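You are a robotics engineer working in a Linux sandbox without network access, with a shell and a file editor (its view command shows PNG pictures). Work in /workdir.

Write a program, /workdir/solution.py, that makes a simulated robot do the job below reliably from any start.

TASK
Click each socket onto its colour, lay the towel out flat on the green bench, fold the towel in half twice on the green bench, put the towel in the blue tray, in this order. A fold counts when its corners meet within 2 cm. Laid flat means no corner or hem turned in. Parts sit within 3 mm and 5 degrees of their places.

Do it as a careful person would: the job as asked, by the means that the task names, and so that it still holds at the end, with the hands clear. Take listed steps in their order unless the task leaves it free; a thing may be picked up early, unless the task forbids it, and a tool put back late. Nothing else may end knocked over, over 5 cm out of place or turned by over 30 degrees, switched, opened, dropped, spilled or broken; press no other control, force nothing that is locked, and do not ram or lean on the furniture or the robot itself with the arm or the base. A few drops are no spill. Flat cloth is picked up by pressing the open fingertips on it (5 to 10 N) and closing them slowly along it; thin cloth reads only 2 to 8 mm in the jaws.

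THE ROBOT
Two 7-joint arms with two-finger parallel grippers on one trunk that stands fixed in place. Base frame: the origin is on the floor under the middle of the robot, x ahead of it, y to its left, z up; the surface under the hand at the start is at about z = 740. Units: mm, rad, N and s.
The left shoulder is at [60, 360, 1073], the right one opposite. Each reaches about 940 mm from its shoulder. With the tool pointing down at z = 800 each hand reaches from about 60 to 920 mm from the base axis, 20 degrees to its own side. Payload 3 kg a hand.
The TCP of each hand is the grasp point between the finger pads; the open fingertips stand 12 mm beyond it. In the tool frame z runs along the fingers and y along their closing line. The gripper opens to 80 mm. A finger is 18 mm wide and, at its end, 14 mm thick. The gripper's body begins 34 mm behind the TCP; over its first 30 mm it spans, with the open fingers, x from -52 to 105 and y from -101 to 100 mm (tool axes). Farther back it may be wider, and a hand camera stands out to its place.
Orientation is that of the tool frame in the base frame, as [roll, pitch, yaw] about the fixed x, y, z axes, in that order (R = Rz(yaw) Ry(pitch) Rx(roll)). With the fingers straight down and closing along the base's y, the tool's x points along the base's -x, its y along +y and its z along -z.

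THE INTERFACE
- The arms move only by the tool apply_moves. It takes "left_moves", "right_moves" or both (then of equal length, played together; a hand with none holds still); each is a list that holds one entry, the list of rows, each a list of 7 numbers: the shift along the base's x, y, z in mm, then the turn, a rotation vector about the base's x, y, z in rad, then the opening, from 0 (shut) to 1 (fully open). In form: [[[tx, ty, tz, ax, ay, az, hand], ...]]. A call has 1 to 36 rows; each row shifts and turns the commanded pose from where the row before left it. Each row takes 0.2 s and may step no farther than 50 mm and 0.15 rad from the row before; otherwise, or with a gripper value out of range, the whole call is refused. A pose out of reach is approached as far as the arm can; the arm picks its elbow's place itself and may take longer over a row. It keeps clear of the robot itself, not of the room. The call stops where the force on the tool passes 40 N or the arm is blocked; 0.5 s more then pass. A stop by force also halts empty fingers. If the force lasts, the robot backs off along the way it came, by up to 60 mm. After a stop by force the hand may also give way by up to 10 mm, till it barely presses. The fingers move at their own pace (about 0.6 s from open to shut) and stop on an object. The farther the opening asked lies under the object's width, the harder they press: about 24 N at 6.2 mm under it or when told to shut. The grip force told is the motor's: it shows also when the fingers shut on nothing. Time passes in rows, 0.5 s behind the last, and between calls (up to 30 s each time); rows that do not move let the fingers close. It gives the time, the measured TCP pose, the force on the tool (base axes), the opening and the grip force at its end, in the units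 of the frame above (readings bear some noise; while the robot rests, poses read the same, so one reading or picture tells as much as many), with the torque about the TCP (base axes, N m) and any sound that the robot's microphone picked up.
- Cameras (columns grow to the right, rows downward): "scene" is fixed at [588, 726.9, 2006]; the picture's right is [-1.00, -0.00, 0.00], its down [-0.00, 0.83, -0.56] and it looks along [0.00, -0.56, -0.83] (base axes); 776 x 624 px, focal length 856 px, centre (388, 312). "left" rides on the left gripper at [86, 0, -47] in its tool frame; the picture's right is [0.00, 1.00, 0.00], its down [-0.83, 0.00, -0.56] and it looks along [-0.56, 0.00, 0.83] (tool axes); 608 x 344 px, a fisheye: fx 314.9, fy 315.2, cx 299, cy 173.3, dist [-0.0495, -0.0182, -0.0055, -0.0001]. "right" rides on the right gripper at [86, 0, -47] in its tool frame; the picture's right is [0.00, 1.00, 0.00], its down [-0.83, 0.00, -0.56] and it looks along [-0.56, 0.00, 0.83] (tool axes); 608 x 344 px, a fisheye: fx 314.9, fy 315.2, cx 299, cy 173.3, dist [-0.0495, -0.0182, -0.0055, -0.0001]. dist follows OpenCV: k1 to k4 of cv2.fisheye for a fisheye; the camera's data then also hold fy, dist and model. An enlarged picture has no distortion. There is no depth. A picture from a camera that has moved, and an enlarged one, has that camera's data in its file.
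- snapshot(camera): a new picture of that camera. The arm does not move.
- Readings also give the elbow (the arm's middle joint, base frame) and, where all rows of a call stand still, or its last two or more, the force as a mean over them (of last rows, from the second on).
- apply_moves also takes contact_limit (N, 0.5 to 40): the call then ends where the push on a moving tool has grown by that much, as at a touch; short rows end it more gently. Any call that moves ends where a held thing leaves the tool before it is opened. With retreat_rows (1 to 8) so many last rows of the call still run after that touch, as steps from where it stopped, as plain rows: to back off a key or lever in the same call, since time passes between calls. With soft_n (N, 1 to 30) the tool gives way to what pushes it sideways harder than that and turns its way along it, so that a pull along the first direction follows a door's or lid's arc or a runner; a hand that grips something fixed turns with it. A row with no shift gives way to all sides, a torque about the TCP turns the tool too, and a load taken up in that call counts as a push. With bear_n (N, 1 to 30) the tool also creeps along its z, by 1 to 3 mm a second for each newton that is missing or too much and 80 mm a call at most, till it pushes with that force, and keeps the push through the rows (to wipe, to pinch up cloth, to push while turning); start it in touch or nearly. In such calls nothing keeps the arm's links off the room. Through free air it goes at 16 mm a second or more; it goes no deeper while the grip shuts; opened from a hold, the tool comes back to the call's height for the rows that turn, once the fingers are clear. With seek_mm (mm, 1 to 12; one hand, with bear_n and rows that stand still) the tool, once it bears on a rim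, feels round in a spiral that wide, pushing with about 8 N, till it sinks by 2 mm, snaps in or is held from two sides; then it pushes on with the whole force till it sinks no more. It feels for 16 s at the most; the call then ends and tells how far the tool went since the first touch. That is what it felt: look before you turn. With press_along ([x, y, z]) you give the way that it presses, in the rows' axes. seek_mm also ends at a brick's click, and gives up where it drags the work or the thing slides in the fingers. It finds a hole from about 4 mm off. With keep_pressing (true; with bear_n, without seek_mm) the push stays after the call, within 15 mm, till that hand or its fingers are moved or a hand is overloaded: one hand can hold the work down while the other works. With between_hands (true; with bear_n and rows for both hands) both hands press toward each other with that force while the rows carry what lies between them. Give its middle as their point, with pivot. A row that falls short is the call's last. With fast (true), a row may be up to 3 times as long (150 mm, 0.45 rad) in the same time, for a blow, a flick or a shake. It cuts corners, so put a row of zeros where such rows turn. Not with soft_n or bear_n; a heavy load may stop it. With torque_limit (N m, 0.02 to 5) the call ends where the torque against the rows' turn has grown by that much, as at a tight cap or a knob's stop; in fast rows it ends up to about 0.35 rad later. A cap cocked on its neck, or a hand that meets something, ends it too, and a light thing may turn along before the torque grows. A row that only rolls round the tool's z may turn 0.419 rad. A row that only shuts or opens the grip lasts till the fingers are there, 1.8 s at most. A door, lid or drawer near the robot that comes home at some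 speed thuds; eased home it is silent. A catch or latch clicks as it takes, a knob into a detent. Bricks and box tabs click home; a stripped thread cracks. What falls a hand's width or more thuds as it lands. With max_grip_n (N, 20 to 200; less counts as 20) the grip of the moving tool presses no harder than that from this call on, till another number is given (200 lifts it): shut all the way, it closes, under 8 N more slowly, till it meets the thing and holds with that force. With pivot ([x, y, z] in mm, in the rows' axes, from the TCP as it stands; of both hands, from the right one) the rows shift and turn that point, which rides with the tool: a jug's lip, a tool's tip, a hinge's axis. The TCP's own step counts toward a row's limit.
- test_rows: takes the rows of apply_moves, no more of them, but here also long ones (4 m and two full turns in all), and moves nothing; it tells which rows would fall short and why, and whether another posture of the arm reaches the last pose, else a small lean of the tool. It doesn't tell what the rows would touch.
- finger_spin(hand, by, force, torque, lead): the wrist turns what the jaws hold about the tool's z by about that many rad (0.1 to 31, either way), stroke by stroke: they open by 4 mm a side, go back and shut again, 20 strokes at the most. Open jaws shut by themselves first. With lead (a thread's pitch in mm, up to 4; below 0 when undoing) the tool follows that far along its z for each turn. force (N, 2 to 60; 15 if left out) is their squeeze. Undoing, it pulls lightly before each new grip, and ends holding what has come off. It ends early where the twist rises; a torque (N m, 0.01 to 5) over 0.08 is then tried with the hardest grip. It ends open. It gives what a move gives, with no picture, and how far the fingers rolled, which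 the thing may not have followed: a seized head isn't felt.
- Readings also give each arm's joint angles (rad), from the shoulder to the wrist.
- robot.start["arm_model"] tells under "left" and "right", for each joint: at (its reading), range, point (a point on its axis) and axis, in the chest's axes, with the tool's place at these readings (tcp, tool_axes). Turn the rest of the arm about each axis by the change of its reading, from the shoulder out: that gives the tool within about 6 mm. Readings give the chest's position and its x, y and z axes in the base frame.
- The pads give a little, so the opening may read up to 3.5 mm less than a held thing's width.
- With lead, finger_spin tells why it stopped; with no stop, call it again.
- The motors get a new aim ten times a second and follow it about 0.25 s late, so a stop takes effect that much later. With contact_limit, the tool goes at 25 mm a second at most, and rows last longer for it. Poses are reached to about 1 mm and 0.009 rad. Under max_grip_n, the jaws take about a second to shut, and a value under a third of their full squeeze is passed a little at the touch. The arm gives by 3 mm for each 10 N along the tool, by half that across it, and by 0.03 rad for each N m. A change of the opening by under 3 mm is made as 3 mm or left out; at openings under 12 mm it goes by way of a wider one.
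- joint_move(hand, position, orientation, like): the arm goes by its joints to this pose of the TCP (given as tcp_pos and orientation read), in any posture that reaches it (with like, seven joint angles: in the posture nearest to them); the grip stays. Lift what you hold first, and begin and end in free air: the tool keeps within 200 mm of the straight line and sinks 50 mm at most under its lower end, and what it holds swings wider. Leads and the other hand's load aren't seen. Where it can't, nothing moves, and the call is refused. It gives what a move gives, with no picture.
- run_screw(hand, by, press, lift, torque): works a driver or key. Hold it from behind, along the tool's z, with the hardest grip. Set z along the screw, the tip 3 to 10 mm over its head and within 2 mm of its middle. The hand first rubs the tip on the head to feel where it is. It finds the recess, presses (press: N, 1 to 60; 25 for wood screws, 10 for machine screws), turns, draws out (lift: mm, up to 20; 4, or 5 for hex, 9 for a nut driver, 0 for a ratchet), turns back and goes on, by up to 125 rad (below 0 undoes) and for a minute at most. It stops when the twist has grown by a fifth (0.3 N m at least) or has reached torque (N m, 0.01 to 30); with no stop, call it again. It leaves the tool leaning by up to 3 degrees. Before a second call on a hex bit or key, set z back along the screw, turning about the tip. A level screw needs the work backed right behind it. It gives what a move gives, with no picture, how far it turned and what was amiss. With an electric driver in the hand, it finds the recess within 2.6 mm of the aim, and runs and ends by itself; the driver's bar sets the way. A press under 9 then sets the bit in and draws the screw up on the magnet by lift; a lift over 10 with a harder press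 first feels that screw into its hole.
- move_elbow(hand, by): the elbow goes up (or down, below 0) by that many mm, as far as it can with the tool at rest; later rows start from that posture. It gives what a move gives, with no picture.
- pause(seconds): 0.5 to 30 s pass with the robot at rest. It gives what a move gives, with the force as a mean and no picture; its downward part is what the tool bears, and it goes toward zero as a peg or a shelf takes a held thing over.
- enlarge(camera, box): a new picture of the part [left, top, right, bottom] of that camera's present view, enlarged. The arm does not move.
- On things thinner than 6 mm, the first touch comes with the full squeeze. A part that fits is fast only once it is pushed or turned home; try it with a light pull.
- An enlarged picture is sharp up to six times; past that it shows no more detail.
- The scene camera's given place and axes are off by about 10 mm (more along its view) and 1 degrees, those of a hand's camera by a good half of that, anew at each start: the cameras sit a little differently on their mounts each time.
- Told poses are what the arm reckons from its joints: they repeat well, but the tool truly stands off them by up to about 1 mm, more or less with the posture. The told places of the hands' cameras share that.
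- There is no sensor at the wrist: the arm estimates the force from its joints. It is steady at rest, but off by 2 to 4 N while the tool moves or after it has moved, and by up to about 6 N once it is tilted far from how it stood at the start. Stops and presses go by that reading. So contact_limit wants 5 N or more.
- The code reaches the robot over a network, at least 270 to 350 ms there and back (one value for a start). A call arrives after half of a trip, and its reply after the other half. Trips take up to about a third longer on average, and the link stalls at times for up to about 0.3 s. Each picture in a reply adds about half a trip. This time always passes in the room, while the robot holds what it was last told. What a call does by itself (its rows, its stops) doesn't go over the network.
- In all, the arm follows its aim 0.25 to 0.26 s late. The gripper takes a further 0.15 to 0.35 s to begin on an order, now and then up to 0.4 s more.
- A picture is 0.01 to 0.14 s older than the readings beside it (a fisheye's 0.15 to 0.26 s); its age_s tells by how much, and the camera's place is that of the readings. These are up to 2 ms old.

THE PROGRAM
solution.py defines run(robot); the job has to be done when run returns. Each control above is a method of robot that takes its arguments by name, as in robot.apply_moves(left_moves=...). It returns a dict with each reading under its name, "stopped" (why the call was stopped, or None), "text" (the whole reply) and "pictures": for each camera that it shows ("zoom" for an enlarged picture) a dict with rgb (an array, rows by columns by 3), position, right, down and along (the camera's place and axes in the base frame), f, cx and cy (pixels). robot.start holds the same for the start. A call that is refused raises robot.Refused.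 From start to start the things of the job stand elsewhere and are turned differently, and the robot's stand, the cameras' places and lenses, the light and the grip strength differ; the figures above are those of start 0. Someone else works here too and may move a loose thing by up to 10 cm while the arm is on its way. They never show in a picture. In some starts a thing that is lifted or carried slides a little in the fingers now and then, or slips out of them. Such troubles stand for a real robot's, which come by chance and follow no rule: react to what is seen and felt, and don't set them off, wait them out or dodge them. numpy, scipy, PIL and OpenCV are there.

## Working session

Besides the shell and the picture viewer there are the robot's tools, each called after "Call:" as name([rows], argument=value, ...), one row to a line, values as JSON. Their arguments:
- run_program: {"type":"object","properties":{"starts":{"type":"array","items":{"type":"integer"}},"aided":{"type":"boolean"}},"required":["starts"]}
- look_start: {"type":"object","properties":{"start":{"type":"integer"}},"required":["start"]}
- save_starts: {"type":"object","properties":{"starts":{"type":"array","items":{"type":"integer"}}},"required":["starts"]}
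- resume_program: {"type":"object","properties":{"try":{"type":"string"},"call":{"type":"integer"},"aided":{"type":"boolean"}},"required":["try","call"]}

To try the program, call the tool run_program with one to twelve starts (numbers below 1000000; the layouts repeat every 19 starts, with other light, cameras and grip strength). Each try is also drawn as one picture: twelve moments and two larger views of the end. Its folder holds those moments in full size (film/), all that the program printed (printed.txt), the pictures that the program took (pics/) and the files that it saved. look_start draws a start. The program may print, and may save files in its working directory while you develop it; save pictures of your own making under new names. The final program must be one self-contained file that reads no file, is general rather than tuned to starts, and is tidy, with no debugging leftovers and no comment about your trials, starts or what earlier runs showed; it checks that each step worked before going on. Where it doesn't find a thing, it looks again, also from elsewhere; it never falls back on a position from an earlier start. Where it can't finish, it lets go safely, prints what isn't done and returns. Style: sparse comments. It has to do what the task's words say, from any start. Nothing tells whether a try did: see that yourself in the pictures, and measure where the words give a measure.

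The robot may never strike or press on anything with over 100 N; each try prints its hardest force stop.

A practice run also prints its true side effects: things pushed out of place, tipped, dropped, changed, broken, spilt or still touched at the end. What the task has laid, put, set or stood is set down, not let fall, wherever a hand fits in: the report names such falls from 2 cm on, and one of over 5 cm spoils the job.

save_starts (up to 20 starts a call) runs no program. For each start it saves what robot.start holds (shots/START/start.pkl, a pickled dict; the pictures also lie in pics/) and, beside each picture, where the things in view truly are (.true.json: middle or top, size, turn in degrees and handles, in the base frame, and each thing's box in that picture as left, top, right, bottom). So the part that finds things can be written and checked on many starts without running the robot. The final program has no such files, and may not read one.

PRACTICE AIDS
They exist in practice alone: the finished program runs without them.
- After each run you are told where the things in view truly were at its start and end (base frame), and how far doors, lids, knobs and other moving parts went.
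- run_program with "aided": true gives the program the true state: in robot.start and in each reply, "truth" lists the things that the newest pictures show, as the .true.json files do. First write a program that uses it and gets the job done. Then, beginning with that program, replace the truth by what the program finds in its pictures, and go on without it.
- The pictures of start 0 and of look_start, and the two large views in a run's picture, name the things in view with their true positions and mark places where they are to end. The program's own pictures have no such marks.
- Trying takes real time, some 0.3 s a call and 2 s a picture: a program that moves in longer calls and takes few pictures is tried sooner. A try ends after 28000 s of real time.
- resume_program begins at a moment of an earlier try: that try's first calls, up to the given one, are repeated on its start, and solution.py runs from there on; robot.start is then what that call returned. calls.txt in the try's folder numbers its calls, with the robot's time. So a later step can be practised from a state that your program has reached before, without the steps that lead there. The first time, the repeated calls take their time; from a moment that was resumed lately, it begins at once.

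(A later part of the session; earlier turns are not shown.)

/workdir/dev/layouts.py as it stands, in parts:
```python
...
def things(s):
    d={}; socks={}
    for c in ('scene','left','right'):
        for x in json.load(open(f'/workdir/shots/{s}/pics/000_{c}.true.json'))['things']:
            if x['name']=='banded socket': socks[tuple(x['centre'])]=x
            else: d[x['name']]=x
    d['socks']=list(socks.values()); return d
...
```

```bash
cd /workdir; cat src/70_cloth.py src/80_towel_job.py
```

```text
# ---------------------------------------------------------------- seeing the towel

CLOTH = BENCH + 1.5


def cloth_evidence(rgb):
    """Positive on the red towel, negative on the green bench and the blue tray."""
    r, g, b = np.moveaxis(rgb, -1, 0)
    red = np.clip((r - np.maximum(g, b)) / (r + g + 12) / 0.08, -1, 1)
    return np.where(red > 0, red * ramp((g - b) / (np.abs(r - b) + 6), 0.45, 0.3), red)


def largest_part(mask):
    outlines = cv2.findContours(np.uint8(mask), cv2.RETR_EXTERNAL, cv2.CHAIN_APPROX_NONE)[0]
    return max(outlines, key=cv2.contourArea)[:, 0] if outlines else np.zeros((1, 2), np.int32)


def even_outline(points):
    """A closed outline, anticlockwise and smoothed, with a point to each mm."""
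    points = gaussian_filter1d(points, 1.5, axis=0, mode="wrap")
    if cv2.contourArea(np.float32(points), True) < 0:
        points = points[::-1]
    points = np.r_[points, points[:1]]
    run = np.r_[0, np.cumsum(np.linalg.norm(np.diff(points, axis=0), axis=1))]
    return np.column_stack([np.interp(np.arange(0, run[-1] + 1e-9), run, points[:, k]) for k in (0, 1)])


class Tip:
    """A place where the towel sticks out."""

    def __init__(self, xy, inward, angle):
        self.xy, self.inward, self.angle = xy, inward, angle


class Towel:
    """The towel's footprint: what all views agree that it covers."""

    def __init__(self, views, middle, z=CLOTH):
        self.views = views
        self.grid = grid = Grid(middle - 380, middle + 380, 1.0)
        self.maps = [view.flatten(grid, z) for view in views]
        self.evidence = np.array([np.where(free > 0.9, cloth_evidence(rgb), np.nan) for rgb, free in self.maps])
        covered = (self.evidence > 0.5).any(0) & ~(self.evidence < 0).any(0)
        self.outline = even_outline(grid.place(largest_part(cv2.morphologyEx(np.uint8(covered), cv2.MORPH_OPEN, disc(1)))))
        self.mask = grid.paint(self.outline)
        self.area = float(self.mask.sum())
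        self.middle = grid.xy[self.mask].mean(0)

    def tips(self):
        ahead, behind = (unit(np.roll(self.outline, n, 0) - self.outline) for n in (-22, 22))
        angle = (np.arctan2(behind[:, 1], behind[:, 0]) - np.arctan2(ahead[:, 1], ahead[:, 0])) % (2 * np.pi)
        found = []
        for k in np.flatnonzero((angle == minimum_filter1d(angle, 41, mode="wrap")) & (angle < 2.6)):
            near = self.grid.xy[self.mask & (np.linalg.norm(self.grid.xy - self.outline[k], axis=2) < 45)]
            found.append(Tip(self.outline[k], unit(near.mean(0) - self.outline[k]), angle[k]))
        return found

    def box(self):
        middle, size, degrees = cv2.minAreaRect(np.float32(self.outline))
        return Rectangle(middle, np.radians(degrees), np.array(size) / 2)


# ---------------------------------------------------------------- spreading and folding the towel

TRAY = np.array([130.0, 130.0])
RIM = BENCH + 30
TOUCH = BENCH + 14
HANG = BENCH + 385
INSET, PINCH = 28.0, 40.0


class TowelJob:
    def __init__(self, arms, rail, board):
        self.arms = arms
        self.left_limit = np.r_[rail.outline(), board.outline()][:, 1].min()
        sockets = [Socket(c, rail.seat(c), rail.up).hull(2) for c in range(8)]
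        self.obstacles = np.concatenate(sockets + [np.linspace(rail.hull()[:4], rail.hull()[4:], 40).reshape(-1, 3),
                                                   board.rim(BOARD)])
        self.near_edge = self.right_edge = self.middle = self.tray = self.tray_home = None

    # -- the tray

    def overlook(self, xy):
        arms = self.arms
        p, axes = arms.viewpoint("right", at(xy, BENCH), 0.9, 0.4, 430)
        arms.move({"right": [(at(arms.tcp("right"), max(arms.tcp("right")[2], BENCH + 150)),), (p, axes, 80)]})
        return arms.look("right", at(xy, BENCH), 520)

    def find_tray(self, xy):
        for shift in ((0, 0), (0, -200), (200, 0), (0, 300)):
            spot = np.array(xy) + shift
            for _ in range(3):
                view = self.overlook(spot)
                grid = Grid(spot - 420, spot + 420, 3.0)
                rgb, free = view.flatten(grid, RIM)
                tray, score = grid.find_rectangle((likeness(rgb, 5) - bench_likeness(rgb)) * free, TRAY,
                                                  np.radians(np.arange(-45, 45, 1.0)))
                note("tray", tray.middle, tray.angle * 57.3, score)
                if score < 0.25:
                    break
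                if norm(tray.middle - spot) < 90 and score > 0.5:
                    self.tray = tray
                    return view
                spot = tray.middle
        raise Trouble("the tray was not found")

    def make_room(self):
        """Measures the bench and slides the tray aside, to leave room for the whole towel."""
        self.arms.park("left")
        view = self.find_tray((520, self.left_limit - 520))
        grid = Grid([100, -1100], [900, self.left_limit], 3.0)
        bench = grid.place(largest_part(bench_likeness(view.flatten(grid, BENCH)[0]) > 0.5))
        self.near_edge, self.right_edge = np.percentile(bench, 3, axis=0)
        self.set_middle()
        self.tray_home = self.tray
        sides = self.tray.outline()[:, 1]
        shift = min(sides.max() - (self.left_limit - 510), sides.min() - self.right_edge + 20)
        note("bench", self.near_edge, self.right_edge, self.left_limit, shift)
        if shift > 25:
            self.slide_tray(self.tray.middle - [0, shift])

    def set_middle(self):
        self.middle = np.array([self.near_edge + 225, self.left_limit - 255])

    def slide_tray(self, goal):
        arms, tray = self.arms, self.tray
        shift = at(goal - tray.middle, 0)
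        walls = [(at(tray.middle + normal * (TRAY[0] - 2), RIM - 6), tool(heading(normal) + turn))
                 for normal in np.r_[tray.axes.T, -tray.axes.T] for turn in (np.pi / 2, -np.pi / 2)]
        p, axes = min(walls, key=lambda w: abs(skeleton("right", w[0] + shift / 2, w[1])[1] - 520) / 50
                      + wrist_angle("right", w[0], lean_and_yaw("right", *w)[3])[1])
        arms.go("right", (p + 120 * UP, axes, 36), (p + 30 * UP,))
        if arms.move({"right": (p,)}, step=5, contact_limit=9):
            raise Trouble("the fingers met something at the tray")
        arms.grip(["right"], [0] * 3)
        arms.move({"right": (p + shift + UP,)}, step=20)
        arms.grip(["right"], [24])
        arms.rise("right", RIM + 100)
        self.find_tray(goal)

    # -- the towel

    def survey(self, middle=None):
        arms, views = self.arms, []
        middle = self.middle if middle is None else middle
        for far in HANDS:
            goals = {}
            for hand in HANDS:
                p, axes = arms.viewpoint(hand, at(self.middle, BENCH), -SIDE[hand] * (2.36 if hand == far else 0.9), 0, 500)
                goals[hand] = [(at(arms.tcp(hand), max(arms.tcp(hand)[2], BENCH + 120)),), (p, axes, 80)]
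            arms.move(goals)
            views += [arms.look(hand, at(middle, BENCH), 330) for hand in HANDS]
        return Towel(views, middle)

    def pinch(self, poses, opening=PINCH):
        arms = self.arms
        arms.travel({h: [(at(arms.tcp(h), max(arms.tcp(h)[2], BENCH + 120)),), (at(p, BENCH + 120), axes, opening), (at(p, TOUCH + 12),)]
                     for h, (p, axes) in poses.items()})
        arms.move({h: (at(p, TOUCH + 1),) for h, (p, _) in poses.items()}, step=5, contact_limit=9)
        arms.grip(poses, [opening, *np.arange(opening, 0, -8), 0, 0, 0], bear_n=6)
        note([arms.look(h, arms.tcp(h), 55).name for h in poses if arms.width(h) < 0.8])
        if min(arms.now[h + "_grip_force"] for h in poses) < 12:
            arms.grip(poses, [0] * 4)
        note("pinched", [arms.width(h) for h in poses])

    def unpinch(self, hands, opening=PINCH, press=4):
        arms = self.arms
        arms.move({h: (at(arms.tcp(h), TOUCH + 2),) for h in hands}, step=5, contact_limit=9)
        arms.grip(hands, [0, *np.arange(8, opening + 1, 8), opening], **({"bear_n": press} if press else {}))
        arms.move({h: [(at(arms.tcp(h), TOUCH + 25),), (at(arms.tcp(h), BENCH + 120),)] for h in hands}, step=25)

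    def can_pinch(self, hand, p, yaw):
        return (in_reach(hand, p, tool(yaw)) and wrist_angle(hand, p, yaw)[1] < 2.7
                and clearance(p + 8 * UP, tool(yaw), self.opening, self.obstacles + 8 * UP) > 8)

    def plan_spread(self, towel, tips):
        """How to take two tips, one to a hand: the poses at the pinch, the final axes, and the way to lay along x."""
        line = tips["left"].xy - tips["right"].xy
        swing = wrap(np.pi / 2 - heading(line))
        if abs(swing) > 1.9:
            return None
        lay = 1 if (towel.middle - tips["right"].xy) @ across(line) > 0 else -1
        choices = {hand: [] for hand in HANDS}
        a, b, closing, self.opening = self.style
        for hand, tip in tips.items():
            side = SIDE[hand]
            turn = swing + wrap(heading([-lay, -side]) - heading(tip.inward) - swing)
            p = at(tip.xy, TOUCH) + rot(-turn * UP) @ [-lay * a, -side * b, 0]
            for flip in (0, np.pi):
                yaw = heading([-lay * np.cos(closing), -side * np.sin(closing)]) + flip - turn
                final = wrist_angle(hand, p, yaw)[0] + turn
                angle, strain = wrist_angle(hand, self.middle + [0, 150 * side], final)
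                if self.can_pinch(hand, p, yaw) and abs(angle - final) < 0.1 and strain < 2.45:
                    choices[hand].append((p, tool(yaw), tool(final)))
        for pair in product(*choices.values()):
            if arms_apart(dict(zip(HANDS, pair))) > 30:
                return dict(zip(HANDS, pair)), lay
        return None

    def abreast(self, x, span, z, axes=None):
        return {h: (np.array([x, self.middle[1] + SIDE[h] * span / 2, z]), axes and axes[h]) for h in HANDS}

    def follow(self, *stations, step=45.0):
        return self.arms.move({h: [station[h] for station in stations] for h in HANDS}, step)

    def farthest(self, span, z):
        return next(x for x in np.arange(self.near_edge + 480, 0, -5.0)
                    if all(in_reach(h, pose[0], tool()) for h, pose in self.abreast(x, span, z).items()))

    def spread(self, holds, lay):
        """Lifts the towel by two places, pulls it taut and drags it down onto the bench."""
        arms = self.arms
        self.pinch({h: hold[:2] for h, hold in holds.items()}, self.opening)
        if min(arms.width(h) for h in HANDS) < 0.8:
            self.unpinch(HANDS, self.opening, press=4)
            raise Trouble("the fingers missed the towel")
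        span = max(norm(holds["left"][0] - holds["right"][0]) - 45, 230)
        axes = {h: hold[2] for h, hold in holds.items()}
        self.follow({h: (at(hold[0], BENCH + 100),) for h, hold in holds.items()}, self.abreast(self.middle[0], span, HANG, axes))
        arms.move(self.abreast(self.middle[0], 490, HANG), step=5, contact_limit=5)
        span = norm(arms.tcp("left") - arms.tcp("right")) - self.slack
        note("taut", span + self.slack, [arms.width(h) for h in HANDS])
        near = self.near_edge + 50
        start, end = (self.farthest(span, HANG), near) if lay < 0 else (near + 10, near + 370)
        self.follow(self.abreast(start, span, HANG))
        self.peek("hang")
        if self.ending == "back":
            self.follow(self.abreast(start, span, HANG - 15), self.abreast(end + 12 * lay, span, TOUCH + 40),
                        self.abreast(end, span, TOUCH + 8), step=30)
        else:
            self.follow(self.abreast(start, span, HANG - 15), self.abreast(end - 25 * lay, span, TOUCH + 22),
                        self.abreast(end, span, TOUCH + 8), step=30)
        self.unpinch(HANDS, self.opening, press=self.press)
        return span
```

```bash
cd /workdir; cat src/60_socket_job.py
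```

```text
# ---------------------------------------------------------------- clicking the sockets on

GRIP_HEIGHT = 22.0
CARRY = PAD_LEVEL + LENGTH + 40
PRESS = 27.0


class SocketJob:
    def __init__(self, arms):
        self.arms = arms
        self.hand = self.rail = self.board = None
        self.loose, self.seated, self.perched = {}, set(), set()

    def run(self):
        self.find_rail()
        self.calibrate()
        tries = np.zeros(8)
        for _ in range(12):
            try:
                self.survey()
                if len(self.seated) == 8:
                    return
                for colour in sorted(self.perched):
                    self.press_home(colour)
                while any(tries[c] < 7 for c in self.loose):
                    colour = min(self.loose, key=lambda c: (tries[c] + 2 * (not self.loose[c].stands), -self.rail.seat(c)[0]))
                    tries[colour] += 1
                    self.handle(self.loose[colour])
            except Trouble as trouble:
                note("TROUBLE", trouble)
                self.let_go()
        self.survey()
        if len(self.seated) < 8:
            raise Trouble("sockets not clicked on: " + ", ".join(COLOURS[c] for c in range(8) if c not in self.seated))

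    # -- looking

    def find_rail(self):
        arms = self.arms
        for ahead, aside in ((0, 0), (220, 0), (100, 200), (100, -150)):
            arms.move({h: [(at(arms.tcp(h), max(arms.tcp(h)[2], BENCH + 150)),),
                           (at((430 + ahead, (280 + aside) * SIDE[h]), BENCH + 360), tool(0, 0.35), 80)] for h in HANDS})
            views = [arms.look(h, at(arms.tcp(h) + [90, 0, 0], BENCH), 300) for h in HANDS]
            self.rail, pads = spot_rail(views, Grid([200, -750], [1100, 750], 3.0), np.radians(np.arange(0, 360, 2.0)))
            note("spotted", self.rail.p, pads)
            if pads > 3.8:
                self.hand = self.hand or ("left" if self.rail.p[1] > -100 else "right")
                self.find_board(views)
                return
        raise Trouble("the socket rail was not found")

    def find_board(self, views):
        grid = Grid(self.rail.p - 420, self.rail.p + 420, 3.0)
        evidence = seen = 0
        for view in views:
            rgb, free = view.flatten(grid, BOARD)
            hue, sat, val = hue_sat_val(rgb)
            wood = ramp(np.abs(hue - 38), 16, 10) * ramp(sat, 0.28, 0.36)
            evidence += (np.maximum(ramp(sat, 0.24, 0.17), wood) * ramp(val, 0.2, 0.3) - bench_likeness(rgb)) * free
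            seen += free
        evidence = evidence / np.maximum(seen, 1) * ~grid.paint(self.rail.outline(3))
        self.board, score = grid.find_rectangle(evidence, np.array([170.0, 90.0]), np.radians(np.arange(-45, 46, 1.5)))
        note("board", self.board.middle, self.board.angle * 57.3, score)

    def views_of(self, hand, point, stances, breadth=0.6, offsets=((0, 0, 0),)):
        """Pictures of a place from several (yaw, pitch, distance) stances."""
        views = []
        for yaw, pitch, distance in stances:
            p, axes = self.arms.viewpoint(hand, point, yaw * SIDE[hand], pitch, distance)
            here = self.arms.tcp(hand)
            self.arms.move({hand: [(at(here, max(here[2], CARRY)),), (at(p, max(p[2], CARRY)), axes), (p,)]})
            views += [self.arms.look(hand, point + offset, breadth * distance) for offset in offsets]
        return views

    def calibrate(self):
        """Works out how the hand cameras truly sit, from pictures of the rail."""
        views = []
        for hand in sorted(HANDS, key=lambda h: h == self.hand):
            self.arms.park(*(h for h in HANDS if h != hand))
            stances = ((0, 0.1, 330), (0, 0, 160), (-0.9, -0.2, 240), (-1.7, 0.3, 180), (-1.4, 0.1, 350))
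            if hand == self.hand:
                stances = ((0, 0, 360), (0.7, 0.5, 260), (0.8, 0, 135), (0, 0, 135), (-0.8, 0, 135), (-1.6, 0, 135),
                           (-2.3, 0, 135), (-1.57, 0.55, 260), (-1.2, 0, 360))
            views += self.views_of(hand, self.rail.p, stances)
        self.rail, agree = fit_rail(views, self.rail, [30, 30, 10, 0.3, 0.3, 0.3], (4, 4, 2, 1, 1), self.arms.mounts)
        note("rail", self.rail.p, self.rail.up * 57.3, agree)
        if self.rail.up[2] > 0.9997 and abs(self.rail.p[2] - PAD_LEVEL) < 5:
            self.rail.p[2] = PAD_LEVEL
            self.rail, agree = fit_rail(views, self.rail, [30, 30, 0.02, 0.3, 0.3, 0.3], (2, 1, 1), self.arms.mounts)
        note("rail", self.rail.p, self.rail.up * 57.3, agree, *[self.arms.mounts[h] * [1, 1, 1, 57, 57, 57] for h in HANDS])

    def on_stud(self, colour, height=0.0):
        return Socket(colour, self.rail.seat(colour) + height * self.rail.up, self.rail.up)

    def track_rail(self, views, afresh=False, held=None):
        """Fits the rail to pictures, leaving out what the sockets hide; tells whether it is plainly there.

        Afresh, it may lie anywhere near and at another tilt; otherwise it has only slid a little.
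        """
        rail = self.rail
        if afresh:
            grid = Grid(rail.p - 320, rail.p + 320, 2.0)
            seen, _ = spot_rail(views, grid, heading(rail.axes[:, 0]) + np.radians(np.arange(-60, 61)))
            rails = [rail, match_rail(views, rail, 6, False), match_rail(views, seen, 15, True)]
            rail = rails[(rail_match(views, rails) + [0.06, 0.04, 0]).argmax()]
        saved = [view.free.copy() for view in views]
        for view in views:
            for socket in [Socket(c, rail.seat(c), rail.up) for c in self.seated | self.perched] + ([held] if held else []):
                view.hide(socket.hull(1.5))
        if afresh:
            rail, agree = fit_rail(views, rail, [9, 9, 3, 0.2, 0.2, 0.1], (3, 3, 2, 1))
            if rail.up[2] > 0.9997 and abs(rail.p[2] - PAD_LEVEL) < 3:
                level = Rail(at(rail.p, PAD_LEVEL), rot([0, 0, heading(rail.axes[:, 0])]))
                rail, agree = fit_rail(views, level, [9, 9, 0.02, 1e-4, 1e-4, 0.1], (2, 1))
        else:
            rail, agree = fit_rail(views, match_rail(views, rail, 8, False), [5, 5, 0.02, 1e-4, 1e-4, 0.01], (3, 1.5, 1))
        match = rail_match(views, [rail])[0]
        for view, free in zip(views, saved):
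            view.free = free
        note("track", rail.p - self.rail.p, rail.up * 57.3, agree, match)
        if agree > 14 * len(views) and match > 0.55:
            self.rail = rail
            return True
        return False

    def survey(self):
        """Finds the rail, the board and every socket afresh."""
        for turn in (0, 0.3, -0.3):
            middle = at((2 * self.board.middle + self.rail.p[:2]) / 3 + [0, 30 * SIDE[self.hand]], BOARD)
            stances = [(yaw + turn, 0.05, 350) for yaw in (0, -0.8, -1.57)]
            views = self.views_of(self.hand, middle, stances, 0.47, ((-105, 0, 0), (105, 0, 0)))
            if self.track_rail(views, afresh=True):
                break
            self.find_rail()
            self.arms.park(*(h for h in HANDS if h != self.hand))
        else:
            raise Trouble("the socket rail was lost")
        self.find_board(views)
        self.loose, self.seated, self.perched = {}, set(), set()
        for colour in range(8):
            self.judge(views, colour)
        self.find_loose(views, Grid(middle - 330, middle + 330, 1.5))
        for offset in ((0, 250), (250, 100), (0, -300), (250, -200), (250, 350), (-150, 0)):
            if len(self.loose) + len(self.seated | self.perched) < 8:
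                centre = middle + [offset[0], offset[1] * SIDE[self.hand], 0]
                views = self.views_of(self.hand, centre, ((0, 0, 350), (-0.9, 0, 350)), 0.47, ((-105, 0, 0), (105, 0, 0)))
                self.find_loose(views, Grid(centre - 280, centre + 280, 1.5))

    def judge(self, views, colour):
        """Notes whether a socket is clicked on its stud, only perched on it, or not there."""
        middles = np.array([self.on_stud(colour, h).middle for h in np.arange(-4, 13, 0.5)])
        socket = best_socket(views, colour, middles, self.rail.up[None], 0.5)
        height = (socket.foot - self.rail.seat(colour)) @ self.rail.up
        note("judge", COLOURS[colour], height, socket.score)
        self.seated.discard(colour)
        self.perched.discard(colour)
        if socket.score > LIKELY:
            (self.seated if height < 2.2 else self.perched).add(colour)

    def find_loose(self, views, grid):
        for view in views:
            view.hide(self.rail.hull())
            for colour in self.seated | self.perched:
                view.hide(self.on_stud(colour).hull(1))
            view.fields.clear()
        allowed = ~grid.paint(self.rail.outline(3))
        for colour in range(8):
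            if colour not in self.seated | self.perched | set(self.loose):
                socket = find_socket(views, grid, colour, allowed)
                note("found", COLOURS[colour], socket.foot, socket.axis, socket.score)
                if socket.score > LIKELY + 0.08 * (not socket.stands):
                    self.loose[colour] = socket
            if colour in self.loose:
                allowed &= np.linalg.norm(grid.xy - self.loose[colour].middle[:2], axis=2) > 20

    # -- planning

    def obstacles(self, without):
        board = Grid(self.board.middle - 200, self.board.middle + 200, 5.0).points(BOARD).reshape(-1, 3)
        rail = self.rail.place([[x, y, 0 if y else STUD_HEIGHT] for x in np.linspace(-1, 1, 67) * RAIL[0]
                                for y in (-RAIL[1], -12, 0, 12, RAIL[1])])
        sockets = [s for s in self.loose.values() if s.colour != without] + [self.on_stud(c) for c in self.seated | self.perched]
        rims = [np.linspace(s.hull()[::2], s.hull()[1::2], 5).reshape(-1, 3) for s in sockets]
        return np.concatenate([board[self.board.outside(board) < 0] - 2.5 * UP, rail] + rims)

    def grasps(self, socket, others):
        """Poses in which to take a socket, the most direct first: (position, axes, way that the socket is to point)."""
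        options = []
        if abs(socket.axis[2]) > 0.7:
            for yaw in np.arange(-np.pi, np.pi, 0.15):
                for pitch in (0, 0.3, -0.3, 0.55, -0.55) if socket.stands else (-0.6,):
                    for higher in (0, 4):
                        p = socket.middle + (GRIP_HEIGHT - LENGTH / 2 + higher) * UP
                        cost = 0.6 * abs(wrap(yaw + 0.3 * SIDE[self.hand])) + 0.3 * higher + 8 * abs(pitch) + 2 * (pitch != 0)
                        options.append((cost, p, tool(yaw, pitch), UP if socket.stands else at(-way(yaw), 0)))
        else:
            for turn, pitch, along in ((np.pi, -0.6, 20), (0, 0.87, 27), (np.pi, -0.45, 22), (0, 0.75, 27)):
                for higher in (0, 2):
                    p = socket.foot + along * socket.axis + (max(17.0 - socket.radius, 0) + higher) * UP
                    options.append((len(options), p, tool(heading(socket.axis) + turn, pitch), UP))
        rated = []
        for cost, p, axes, goal in options:
            room = clearance(p, axes, 2 * socket.radius + 10, others[np.linalg.norm(others - p, axis=1) < 150])
            if room > 0 and wrist_angle(self.hand, p, lean_and_yaw(self.hand, p, axes)[3])[1] < 2.95:
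                rated.append((cost + 2 * max(5 - room, 0), p, axes, goal))
        return [option[1:] for option in sorted(rated, key=lambda option: option[0])]

    def choose_grasp(self, socket):
        tested = []
        for p, axes, goal in self.grasps(socket, self.obstacles(socket.colour)):
            if any(norm(rotvec(axes @ other.T)) < 0.25 for other in tested):
                continue
            tested.append(axes)
            if self.arms.reaches(self.hand, *self.approach(p, axes), (p,), (p - at(12 * way(bearing(self.hand, p)), 0),)):
                return p, axes, goal
            if len(tested) > 40:
                break
        raise Trouble(f"no way to take the {COLOURS[socket.colour]} socket")

    def approach(self, p, axes, opening=None):
        hover = p - 45 * axes[:, 2]
        high = max(hover[2], CARRY + 10)
        here = self.arms.tcp(self.hand)
        return (at(here, max(here[2], high)),), (at(hover, high), axes, opening), (hover,)

    # -- handling

    def handle(self, socket):
        arms, hand = self.arms, self.hand
        p, axes, goal = self.choose_grasp(socket)
        note("##", COLOURS[socket.colour], p, lean_and_yaw(hand, p, axes))
        opening = 2 * socket.radius + 10
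        arms.go(hand, *self.approach(p, axes, opening + 20))
        view = arms.look(hand, socket.middle, 45)
        seen = refine_socket([view], socket, 5)
        note("close", seen.middle - socket.middle, seen.axis, seen.score)
        if seen.score < LIKELY:
            raise Trouble("the socket is not where it was")
        axes = rot(turn_between(socket.axis, seen.axis)) @ axes
        p = p + seen.middle - socket.middle
        arms.go(hand, (p - 28 * axes[:, 2], axes, opening + 4), step=20)
        if arms.move({hand: [(p - 20 * axes[:, 2], None, opening), (p,)]}, step=5, contact_limit=9):
            raise Trouble("the fingers met something")
        arms.grip([hand], [0] * 3)
        if abs(arms.width(hand) - 2 * socket.radius + 0.5) > 3:
            raise Trouble("the socket is not in the fingers")
        del self.loose[socket.colour]
        p, axes = arms.pose(hand)
        held = Socket(socket.colour, (seen.foot - p) @ axes * [1, 0, 1], seen.axis @ axes)
        arms.go(hand, (p + 12 * UP,), (at(p, CARRY + 10),), step=30)
        if held.axis[2] < -0.97:
            self.click_on(held)
        else:
            self.set_down(held, goal)

    def in_hand(self, held):
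        """Looks how the held socket (given in the tool's frame) now sits in the fingers."""
        p, axes = self.arms.pose(self.hand)
        view = self.arms.look(self.hand, p + axes @ held.middle, 32)
        best = Socket(held.colour, p + axes @ held.foot, axes @ held.axis)
        for slide, turn, sharpness in ((1.5, 0.1, 0.7), (0.5, 0.035, 0.3)):
            steps = np.array([best.axis * along + np.cross(best.axis, axes[:, 1]) * aside
                              for along in range(-6, 7) for aside in (-1, 0, 1)]) * slide
            turns = np.array([rot(axes[:, 1] * k * turn) @ best.axis for k in range(-4, 5)])
            best = best_socket([view], held.colour, best.middle + steps, turns, sharpness)
        seen = Socket(held.colour, (best.foot - p) @ axes, best.axis @ axes, best.score)
        note("in hand", held.foot, seen.foot, seen.axis, seen.score)
        shifted = norm(seen.foot - held.foot) > 2.5 or norm(seen.axis - held.axis) > 0.09
        return seen if shifted and seen.score > LIKELY else held

    def pose_for(self, held, foot, axis, yaw):
        """The tool pose that puts the held socket's foot at a place, with its axis along the given one."""
        axes = rot(turn_between(UP, axis)) @ tool(yaw) @ rot(turn_between(held.axis, -UP))
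        return foot - axes @ held.foot, axes

    def click_on(self, held):
        arms, hand, colour = self.arms, self.hand, held.colour

        def above(height):
            return self.pose_for(held, self.on_stud(colour, height).foot, self.rail.up, self.rail_yaw())

        def offset():
            return (arms.tcp(hand) - above(0)[0]) @ self.rail.axes

        def find_stud():
            p, axes = arms.pose(hand)
            view = arms.look(hand, self.rail.seat(colour) - 15 * at(way(self.rail_yaw()), 0), 75)
            return self.track_rail([view], held=Socket(colour, p + axes @ held.foot, axes @ held.axis))

        for attempt in range(5):
            if norm(offset()[:2]) > 10:
                arms.go(hand, (at(above(50)[0], max(above(50)[0][2], CARRY + 10)), above(0)[1]), above(26))
            else:
                arms.go(hand, above(32), above(26), step=15)
            held = self.in_hand(held)
            if held.axis[2] > -0.96 or held.foot[2] < 16:
                break
            if not find_stud():
                self.refind_rail()
                continue
            for height in (6, 4.5, 3, 2):
                arms.move({hand: above(STUD_HEIGHT + height)}, step=10)
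                if norm(offset()[:2]) < 0.45:
                    break
            arms.move({hand: above(-1)}, step=2, contact_limit=7)
            snapped = self.snapped()
            note("touch at", offset())
            for seek in ({}, {"seek_mm": 4.0}, {})[attempt > 0:]:
                if not snapped:
                    arms.grip([hand], [0] * (2 if seek else 4), bear_n=PRESS if seek or offset()[2] < 8.7 else 14,
                              press_along=[float(x) for x in -self.rail.up], **seek)
                    snapped = self.snapped()
                    note("pressed to", offset(), seek, snapped)
            if offset()[2] < -2:
                arms.move({hand: (arms.tcp(hand) - offset()[2] * self.rail.up,)}, step=3)
            if not snapped:
                find_stud()
                held = self.in_hand(held)
                note("pressed at", offset())
            if snapped or norm(offset()[:2]) < 2.5 and offset()[2] < 6.5:
                self.release(held, arms.tcp(hand) + 45 * self.rail.up)
                self.check_seat(colour)
                if colour in self.perched:
                    self.press_home(colour)
                if colour not in self.seated:
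                    raise Trouble("the socket is not on its stud")
                return
        arms.rise(hand, CARRY + 10)
        self.set_down(held, UP)

    def rail_yaw(self):
        return wrap(2 * heading(self.rail.axes[:, 0])) / 2

    def snapped(self):
        return any(sound in str(self.arms.now.get("heard")) for sound in ("snap", "click"))

    def refind_rail(self):
        views = self.views_of(self.hand, self.rail.p, ((-1.57, 0.2, 340), (-0.7, 0, 340), (0, 0, 340)), 0.7)
        if self.track_rail(views, afresh=True):
            self.find_board(views)

    def release(self, held, clear):
        opening = 2 * held.radius + 12
        self.arms.grip([self.hand], [opening])
        self.arms.move({self.hand: (clear, None, opening)}, step=15)

    def check_seat(self, colour):
        self.arms.grip([self.hand], [60])
        view = self.arms.look(self.hand, self.on_stud(colour).middle, 70)
        self.seated.add(colour)
        self.track_rail([view])
        self.judge([view], colour)

    def press_home(self, colour):
        """Pushes a perched socket down with the shut fingertips."""
        arms, hand, up = self.arms, self.hand, self.rail.up
        axes = rot(turn_between(UP, up)) @ tool(self.rail_yaw())
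        top = self.rail.seat(colour) + (LENGTH + 12.5) * up
        arms.go(hand, *self.approach(top + 15 * up, axes, 4), (top + 15 * up,))
        arms.move({hand: (top - 2 * up,)}, step=2, contact_limit=6)
        arms.grip([hand], [4] * 8, bear_n=30)
        arms.go(hand, (top + 12 * up,), (top + 25 * up,), step=4)
        self.check_seat(colour)

    def free_places(self, held, goal):
        """Poses in which the held socket can be set down with room round it, the handiest first."""
        others = self.obstacles(held.colour)
        tall = others[others[:, 2] > BOARD]
        best = self.rail.p[:2] + [0, 110 * SIDE[self.hand]]
        spots = Grid(self.board.middle - 200, self.board.middle + 200, 20.0).xy.reshape(-1, 2)
        spots = spots[(self.board.outside(spots) < -28) & (np.linalg.norm(spots - [60, 360 * SIDE[self.hand]], axis=1) > 340)]
        room = np.array([np.linalg.norm(tall[:, :2] - xy, axis=1).min() for xy in spots])
        spots = spots[np.argsort(np.linalg.norm(spots - best, axis=1) + 10 * np.maximum(55 - room, 0))]
        for yaw in np.array([-0.8, -1.57, 0, -2.3, 0.8, 1.57] if held.axis[0] < 0 else [0, -1.57, 1.57, -0.8, 0.8]) * SIDE[self.hand]:
            axis = UP if goal[2] > 0.5 else at(-way(yaw), 0)
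            places = (Socket(held.colour, at(xy, BOARD + held.radius * (goal[2] < 0.5)), axis) for xy in spots)
            clear = (place for place in places if np.linalg.norm(tall - place.middle, axis=1).min() > held.radius + 16
                     and clearance(*self.pose_for(held, place.foot, axis, yaw), 2 * held.radius + 14, tall) > 6)
            yield from ((place, yaw) for place in islice(clear, 0, 12, 4))

    def set_down(self, held, goal):
        arms, hand = self.arms, self.hand
        for place, yaw in self.free_places(held, goal):
            p, axes = self.pose_for(held, place.foot, place.axis, yaw)
            if arms.reaches(hand, (at(p, CARRY + 25), axes), (p,), (p - 45 * axes[:, 2],)):
                break
        else:
            raise Trouble("no room to set a socket down")
        arms.go(hand, (at(arms.tcp(hand), CARRY + 25),), (at(p, CARRY + 25), axes))
        held = self.in_hand(held)
        p, axes = self.pose_for(held, place.foot, place.axis, yaw)
        arms.go(hand, (p + 25 * UP, axes), (p + 12 * UP,), step=20)
        arms.move({hand: (p - 14 * UP,)}, step=2, contact_limit=5)
        note("set down", arms.tcp(hand) - p)
        self.release(held, arms.tcp(hand) - 40 * axes[:, 2] + 10 * UP)
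        arms.grip([hand], [60])
        socket = socket_near([arms.look(hand, place.middle, 55)], held.colour, place.middle)
        note("stands", socket.foot, socket.axis, socket.score)
        if socket.score < LIKELY:
            raise Trouble("the socket did not stay where it was set")
        self.loose[held.colour] = socket

    def let_go(self):
        """Gets the hand empty and clear after a mishap."""
        arms, hand = self.arms, self.hand
        p, axes = arms.pose(hand)
        if arms.opening[hand] < 1 and arms.width(hand) > 8:
            arms.move({hand: (at(p, max(p[2] - 20, BENCH + 60)),)}, step=10, contact_limit=6)
            arms.move({hand: (at(p, BENCH + 12),)}, step=3, contact_limit=6)
        arms.grip([hand], [min(max(arms.opening[hand], arms.width(hand) + 10), 80)])
        arms.move({hand: (arms.tcp(hand) - 35 * axes[:, 2],)}, step=15)
        arms.rise(hand, CARRY + 30)
        arms.grip([hand], [80])
```

```bash
cd /workdir; cat dev/xc.py dev/x4.py dev/x5.py dev/state.py dev/build.sh dev/ld.py dev/tab.py dev/hooks.py; ls runs
```

```text
def corners_truth(arms):
    t=[t for t in arms.robot.truth if t['name']=='towel'][0]
    return np.array(t['own_corners']), t['lies_open'], t['top_z']
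def peek(self, name):
    self.arms.look('scene', at(self.middle, 900), 330); note(name, *corners_truth(self.arms))
TowelJob.peek=peek
def prepare(robot):
    arms=Arms(robot); sj=SocketJob(arms); sj.find_rail(); sj.calibrate()
    job=TowelJob(arms,sj.rail,sj.board); job.make_room()
    return arms,job
def state(job,name):
    towel=job.survey(); C,op,top=corners_truth(job.arms); note('STATE',name,'open',op,'top',top,'area',towel.area/375**2,C); towel.C=C
    return towel
STYLES={'diag28':(20,20,0.785,40),'diag20':(14,14,0.785,30),'x15':(15,15,1.571,40),'x24':(24,18,1.571,36),'y24':(15,24,0,36),'tip':(13,13,-0.785,44),'diag38':(27,27,0.785,48)}
def square_errors(C):
    return np.round(np.linalg.norm(C[:,:2]-np.roll(C[:,:2],-1,0),axis=1))
def run(robot):
    arms,job=prepare(robot)
    rng=np.random.default_rng(int(abs(arms.mounts['left'][0])*1e5)); held=(); fails=0
    for n in range(15):
        towel=state(job,n); C,op,top=corners_truth(arms); tips=towel.tips()
        for t in tips:
            d=np.linalg.norm(C[:,:2]-t.xy,axis=1); t.label=d.argmin() if d.min()<18 else None
            t.clean=d.min()<7 and C[d.argmin(),2]<744 and abs(t.angle-1.65)<0.25
        note('sides',square_errors(C),[(t.label,t.angle) for t in tips if t.label is not None])
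        if n==14: break
        name=str(rng.choice(list(STYLES)[:6])) if op>0.7 and fails<2 else str(rng.choice(['diag38','diag38','tip','diag28']))
        job.style=STYLES[name]; job.press=int(rng.choice([0,4])); job.ending=str(rng.choice(['back','drag'])); job.slack=int(rng.choice([10,25]))
        pairs=[]
        for a,c in permutations(tips,2):
            d=norm(a.xy-c.xy); k=(a.label is not None)+(c.label is not None)
            v=k+d/400+(0 if k<2 else (2 if (a.label-c.label)%2 else -1.6))+0.3*(a.xy-c.xy)[1]/d+0.6*(a.clean+0+c.clean)-0.3*((a.label in held)+(c.label in held))+0.5*fails*rng.random()
            if d>170: pairs.append((v,a,c))
        plan=None
        for v,a,c in sorted(pairs,key=lambda p:-p[0]):
            plan=job.plan_spread(towel,{'left':a,'right':c})
            if plan: break
        if not plan: note('NO PLAN'); fails+=1; continue
        note('##',name,job.press,job.ending,job.slack,a.label,c.label,a.clean,c.clean,plan[1])
        try: job.spread(*plan); held=(a.label,c.label); fails=0
        except Trouble as e: note('TROUBLE',e); fails+=1
def closeup(arms,hand,P,name,r=70):
    arms.look(hand,P,r); note('CLOSE',name)
def run(robot):
    arms,job=restore(robot)
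    T=state(job,'0')
    for inset,opening,force,turn in ((28,40,6,0),(40,56,6,0),(40,40,6,0),(28,40,10,0),(45,48,6,0.785),(30,56,6,1.57),(20,40,6,1.57),(35,32,6,0)):
        C=T.C[np.argsort(T.C[:,0])[2:]]; c=C[C[:,1].argmin()]
        inward=unit(T.C[:,:2].mean(0)-c[:2]); p=at(c[:2]+inset*inward,TOUCH)
        lp,la=at((520,40),950),tool(-1.2,0.3)
        yaw=heading(inward)-turn
        arms.travel({'left':[(at(arms.tcp('left'),1000),),(lp,la,80)],'right':[(p+120*UP,tool(yaw),opening),(p+2*UP,)]})
        arms.grip(['right'],[opening]*2,bear_n=force); closeup(arms,'right',at(p,745),'pressed',55)
        arms.grip(['right'],[*np.arange(opening,0,-8),0,0,0],bear_n=force)
        arms.grip(['right'],[0]*4); closeup(arms,'right',at(p,745),'shut',55)
        note('PINCH',inset,opening,force,turn,arms.width('right'),arms.now['right_grip_force'],arms.tcp('right')[2])
        arms.move({'right':(p+60*UP,)}); closeup(arms,'left',at(p,780),'lifted',80); note('W',arms.width('right'))
        job.unpinch(['right'],opening,4); closeup(arms,'left',at(p,745),'after')
        C0=T.C; T.C=corners_truth(arms)[0]; note('MOVED',T.C-C0,corners_truth(arms)[1:])
# state.py run -> prints a restore() for resumed experiments
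import sys,re,glob,pickle,numpy as np
sys.path.insert(0,'/workdir/dev'); from layouts import things
run=sys.argv[1]; s=int(run.split('start')[1]); d=things(s%19)
m={}
for f in sorted(glob.glob(f'/workdir/runs/{run}/v*_survey.pkl')):
    x=pickle.load(open(f,'rb')); m[x['camera']]=x['mount'].tolist()
log=open(f'/workdir/runs/{run}/log.txt').read()
b=[float(x) for x in re.search(r'^bench (\S+) (\S+) (\S+)',log,re.M).groups()]
tr=re.findall(r'^tray (\S+) (\S+)',log,re.M)
r=d['socket rail']; bd=d['socket board']
print(f'''
def restore(robot):
    robot.start=dict(robot.start); robot.start['pictures']={{c:robot._r.snapshot(camera=c)['pictures'][c] for c in ('scene',)+HANDS}}
    arms=Arms(robot); arms.mounts.update({{k:np.array(v) for k,v in {m}.items()}})
    job=TowelJob(arms,Rail(np.array({r['centre'][:2]}+[766.]),rot([0,0,np.radians({r['yaw']}+90)])),Rectangle({bd['centre'][:2]},np.radians({bd['yaw']}+90),(170,90)))
    job.near_edge,job.right_edge,job.left_limit={b}; job.set_middle()
    job.tray=Rectangle({tr[-1][0]},np.radians({tr[-1][1]}),TRAY); job.tray_home=Rectangle({tr[0][0]},np.radians({tr[0][1]}),TRAY)
    return arms,job
''')
#!/bin/bash
# build.sh [experiment.py] -> development build with hooks;  build.sh final -> clean file
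cd /workdir
if [ "$1" = final ]; then cat src/[0-9]*.py | grep -v '^ *note(' > solution.py; else cat src/[0-9]*.py $1 dev/hooks.py > solution.py; fi
python3 -c "import ast;ast.parse(open('solution.py').read())" && wc -l solution.py
import pickle,glob,os,sys,time
for f in sorted(glob.glob('/workdir/src/[0-9]*.py')): exec(compile(open(f).read(),f,'exec'))
def note(*a): print(*a)
np.set_printoptions(precision=2,suppress=True,linewidth=170)
def load(pat,mounts=None):
    out=[]
    for f in sorted(glob.glob('/workdir/runs/'+pat+'.pkl')):
        d=pickle.load(open(f,'rb'))
        if isinstance(d,dict):
            pic=d['pic']; pic['rgb']=cv2.imdecode(pic['rgb'],1); v=View(pic,d['camera'],mounts[d['camera']] if mounts else d['mount']); v.truth=d['truth']; v.now=d['now']
            v.free=np.unpackbits(d['free'])[:v.free.size].reshape(v.free.shape).astype(np.float32)
        else:
            pic,tr=d[:2]; cam='right' if ('R' in os.path.basename(f)) else 'left'
            v=View(pic,cam,mounts[cam] if mounts else np.zeros(6)); v.truth=tr
        v.name=f; out.append(v)
    return out
def montage(ims,cols,size,out='/workdir/dev/v.png'):
    ims=[cv2.resize(np.uint8(np.clip(i,0,255)),None,fx=size/max(i.shape[:2]),fy=size/max(i.shape[:2]),interpolation=cv2.INTER_AREA) for i in ims]
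    H=max(i.shape[0] for i in ims); W=max(i.shape[1] for i in ims)
    M=np.zeros((-(-len(ims)//cols)*H,cols*W,3),np.uint8)
    for k,im in enumerate(ims): M[k//cols*H:k//cols*H+im.shape[0],k%cols*W:k%cols*W+im.shape[1]]=im if im.ndim==3 else im[...,None]
    cv2.imwrite(out,M[:,:,::-1])
def dots(im,uv,col=(0,255,255),r=1):
    for p in np.clip(np.reshape(uv,(-1,2)),-999,9999): cv2.circle(im,(int(p[0]*16),int(p[1]*16)),int(r*16),col,-1,cv2.LINE_AA,4)
    return im
def surveys(run):
    vs=load(run+'/v*_survey'); return [vs[i:i+4] for i in range(0,len(vs)-3,4)]
def tw(v): return [t for t in v.truth if t['name']=='towel'][0]
def mid_of(vs):
    return np.mean([(v.p+v.axes[:,2]*(BENCH-v.p[2])/v.axes[2,2])[:2] for v in vs],0)
def draw(T,k=0,r=260,marks=True):
    im=np.uint8(T.maps[k][0]).copy(); g=T.grid
    if marks:
        dots(im,g.pixel(T.outline[::6]),(255,255,255),0.7)
        for t in T.tips(): dots(im,g.pixel(t.xy),(255,255,0),2.5)
        if T.views[-1].truth:
            for n,c in enumerate(tw(T.views[-1])['own_corners']):
                u=g.pixel(np.array(c)); cv2.circle(im,(int(u[0]),int(u[1])),7,(0,255,255),1)
    u=np.clip(g.pixel(T.box().middle).astype(int),r,760-r)
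    return im[u[1]-r:u[1]+r,u[0]-r:u[0]+r][::-1,::-1].copy()
import sys,re,glob
for f in sorted(glob.glob('/workdir/runs/%s_start*/log.txt'%sys.argv[1])):
    print('==',f.split('/')[-2]); line=''
    for l in open(f):
        w=l.split()
        if l.startswith('STATE'): line+=' -> %s top%s'%(w[3],w[5][1:3])
        elif l.startswith('sides'): print(line,w[1].replace('.0','')); line=''
        elif l.startswith('##'): line+=' '.join(w[1:]).replace('None','-').replace('True','c').replace('False','n')
        elif l.startswith('pinched'): line+=' '+' '.join(w[1:]).replace('0 ',' ').replace('0)',')')
        elif l.startswith('taut'): line+=' T'+w[1][:3]+('!' if '0.00' in w[2]+w[3] else '')
        elif l.startswith(('NO PLAN','Traceback','real')) or (l.startswith('TROUBLE') and 'missed' not in l): line+=' '+l.strip()[:60]
    print(line)


# ======== development hooks
import pickle as _pk, time as _time, traceback as _tb
_LOG = open('log.txt', 'w'); _N = [0, 0]; _T0 = _time.time()
def _fmt(x):
    if isinstance(x, np.ndarray): return str(np.round(x.astype(float), 2 if np.abs(x).max(initial=0) < 4 else 1).tolist()).replace(' ', '')
    if isinstance(x, (float, np.floating)): return '%.2f' % x
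    if isinstance(x, (list, tuple)): return '(' + ' '.join(_fmt(y) for y in x) + ')'
    return str(x)
def note(*a): print(*[_fmt(x) for x in a], file=_LOG, flush=True)
class _Spy:
    def __init__(s, r): s._r = r; s.start = r.start; s.Refused = r.Refused; s.truth = r.start.get('truth'); s.pic = None
    def __getattr__(s, name):
        def call(**kw):
            out = getattr(s._r, name)(**kw); _N[0] += 1
            if out.get('truth'): s.truth = out['truth']
            if name == 'enlarge': s.pic = out['pictures']['zoom']
            elif name == 'test_rows': note('  #%d test' % _N[0], out['text'][:260].replace('\n', ' '))
            else:
                hs = [h for h in HANDS if h + '_moves' in kw or kw.get('hand') == h] or HANDS
                note('  #%d t=%.0f' % (_N[0], out['clock']), name if name != 'apply_moves' else len(kw[hs[0] + '_moves'][0]), {k: v for k, v in kw.items() if 'moves' not in k} or '',
                     *[(h[0], np.array(out[h + '_tcp_pos']), np.round(out[h + '_wrist_force']).astype(int).tolist(), out[h + '_gripper_width'], round(out[h + '_grip_force'])) for h in hs],
                     (out['stopped'] or '')[:150], out.get('heard', '') or '')
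            return out
        return call
_look = Arms.look
def _look2(self, camera, point, radius):
    import sys
    v = _look(self, camera, point, radius); _N[1] += 1; v.name = 'v%03d_%s' % (_N[1], sys._getframe(1).f_code.co_name.strip('<>'))
    pic = dict(self.robot.pic); pic['rgb'] = cv2.imencode('.png', pic['rgb'])[1]
    _pk.dump(dict(pic=pic, camera=camera, mount=self.mounts[camera].copy(), free=np.packbits(v.free > 0.5), truth=self.robot.truth,
                  now={k: x for k, x in self.now.items() if k not in ('pictures', 'arm_model')}), open(v.name + '.pkl', 'wb'))
    note('  #%d %s %s' % (_N[0], v.name, camera))
    return v
Arms.look = _look2
_run = run
def run(robot):
    try: _run(_Spy(robot))
    except Exception: note(_tb.format_exc()); print(_tb.format_exc()[-400:])
    note('real time', _time.time() - _T0)
002_start0
003_start7
004_start12
004_start4
004_start7
004_start8
005_start15
005_start8
005_start9
006_start15
006_start8
006_start9
007_start0
007_start1
007_start10
007_start13
007_start2
007_start9
008_start0
008_start10
008_start2
008_start9
009_start2
010_start0
010_start10
010_start2
010_start9
011_start1
011_start11
011_start12
011_start6
011_start9
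012_start0
012_start12
012_start2
012_start4
012_start7
012_start8
013_start8
014_start8
015_start8
016_start12
016_start13
016_start15
016_start17
016_start4
016_start8
016_start9
```

View /workdir/start0/pics/000_scene.png

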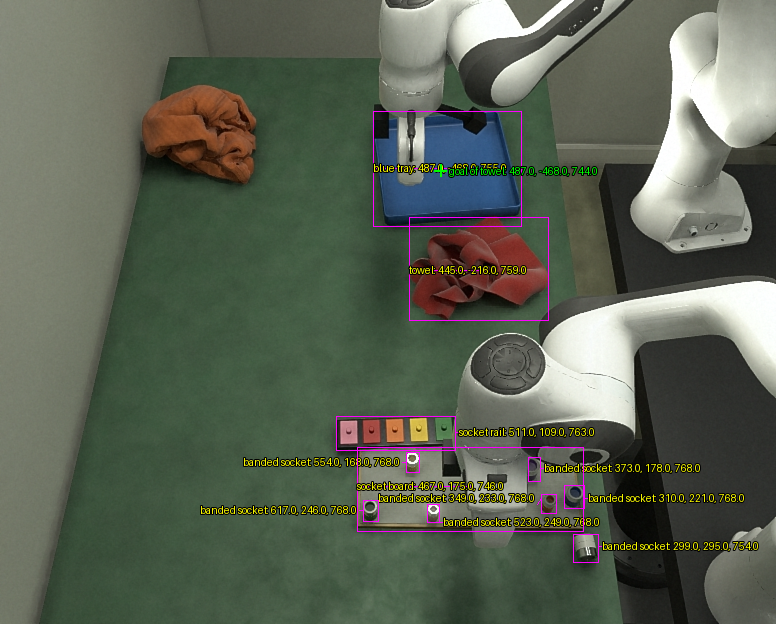

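```bash
cd /workdir; cat dev/layouts.py; python3 - <<'E'
import sys; sys.path.insert(0,'dev')
from layouts import things
d=things(0)
for k,v in d.items():
    if 'socket' in k and k not in('socket rail','socket board'): continue
    print(k,{a:b for a,b in v.items() if a not in('name','box')})
print()
for s in range(19):
    d=things(s)
    names=[k for k in d if 'tray' in k or 'bench' in k or 'towel'==k or k in('socket rail','socket board')]
    print(s,' | '.join('%s %s %s'%(k.split()[-1],[round(x) for x in d[k].get('centre',d[k].get('top',[0,0]))[:2]],round(d[k].get('yaw',0))) for k in names))
E
```

```text
import json, glob, numpy as np, cv2
def things(s):
    d={}; socks={}
    for c in ('scene','left','right'):
        for x in json.load(open(f'/workdir/shots/{s}/pics/000_{c}.true.json'))['things']:
            if x['name']=='banded socket': socks[tuple(x['centre'])]=x
            else: d[x['name']]=x
    d['socks']=list(socks.values()); return d
def rect(c,size,yaw):
    a=np.radians(yaw); R=np.array([[np.cos(a),-np.sin(a)],[np.sin(a),np.cos(a)]])
    return np.array(c[:2])+(np.array([[1,1],[1,-1],[-1,-1],[-1,1]])*np.array(size[:2])/2)@R.T
if __name__=='__main__':
    ims=[]
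    for s in range(19):
        d=things(s); im=np.full((300,400,3),255,np.uint8)
        f=lambda P:np.int32(np.c_[(700-np.atleast_2d(P)[:,1])/3.8,(1200-np.atleast_2d(P)[:,0])/3.5*3.5/3.8])
        b=d['green bench']; cv2.fillPoly(im,[f(rect(b['top'],b['size'],b['yaw']))],(170,220,170))
        for n,c in (('socket board',(160,160,160)),('socket rail',(0,0,0)),('blue tray',(255,100,0))):
            if n in d: cv2.fillPoly(im,[f(rect(d[n]['centre'],d[n]['size'],d[n]['yaw']))],c)
        for y in (360,-360):
            for r in (790,860): cv2.circle(im,tuple(map(int,f([60,y])[0])),int(r/3.8),(0,0,200),1)
        t=d['towel']['centre']; cv2.polylines(im,[f(rect(t,[350,350],0))],True,(0,0,255))
        cv2.putText(im,str(s),(5,20),0,.7,(0,0,0),2); ims.append(im)
    ims.append(im*0)
    cv2.imwrite('dev/v.png',np.vstack([np.hstack(ims[i:i+4]) for i in range(0,20,4)]))
socket rail {'centre': [511.0, 109.0, 763.0], 'size': [50.0, 326.0, 23.0], 'yaw': 93.0, 'tilt': 0, 'foot_top_z': [752.0, 775.0]}
towel {'centre': [445.0, -216.0, 759.0], 'corners': [[308.0, -195.0, 756.0], [393.0, -355.0, 748.0], [552.0, -221.0, 758.0], [489.0, -112.0, 741.0]], 'top_z': 800.0, 'own_corners': [[482.0, -239.0, 741.0], [529.0, -127.0, 743.0], [366.0, -178.0, 741.0], [393.0, -355.0, 748.0]], 'lies_open': 0.29}
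green bench {'top': [670.0, -160.0, 740.0], 'size': [1280.0, 810.0], 'yaw': -90.0}
towel tray {'top': [487.0, -468.0, 744.0], 'size': [254.0, 254.0], 'yaw': -84.0}
socket board {'centre': [467.0, 175.0, 746.0], 'size': [180.0, 340.0, 12.0], 'yaw': -90.0, 'tilt': 0, 'foot_top_z': [740.0, 752.0]}
blue tray {'centre': [487.0, -468.0, 755.0], 'size': [260.0, 260.0, 30.0], 'yaw': -84.0, 'tilt': 0, 'foot_top_z': [740.0, 770.0]}Traceback (most recent call last):
  File "<stdin>", line 6, in <module>
AttributeError: 'list' object has no attribute 'items'
```

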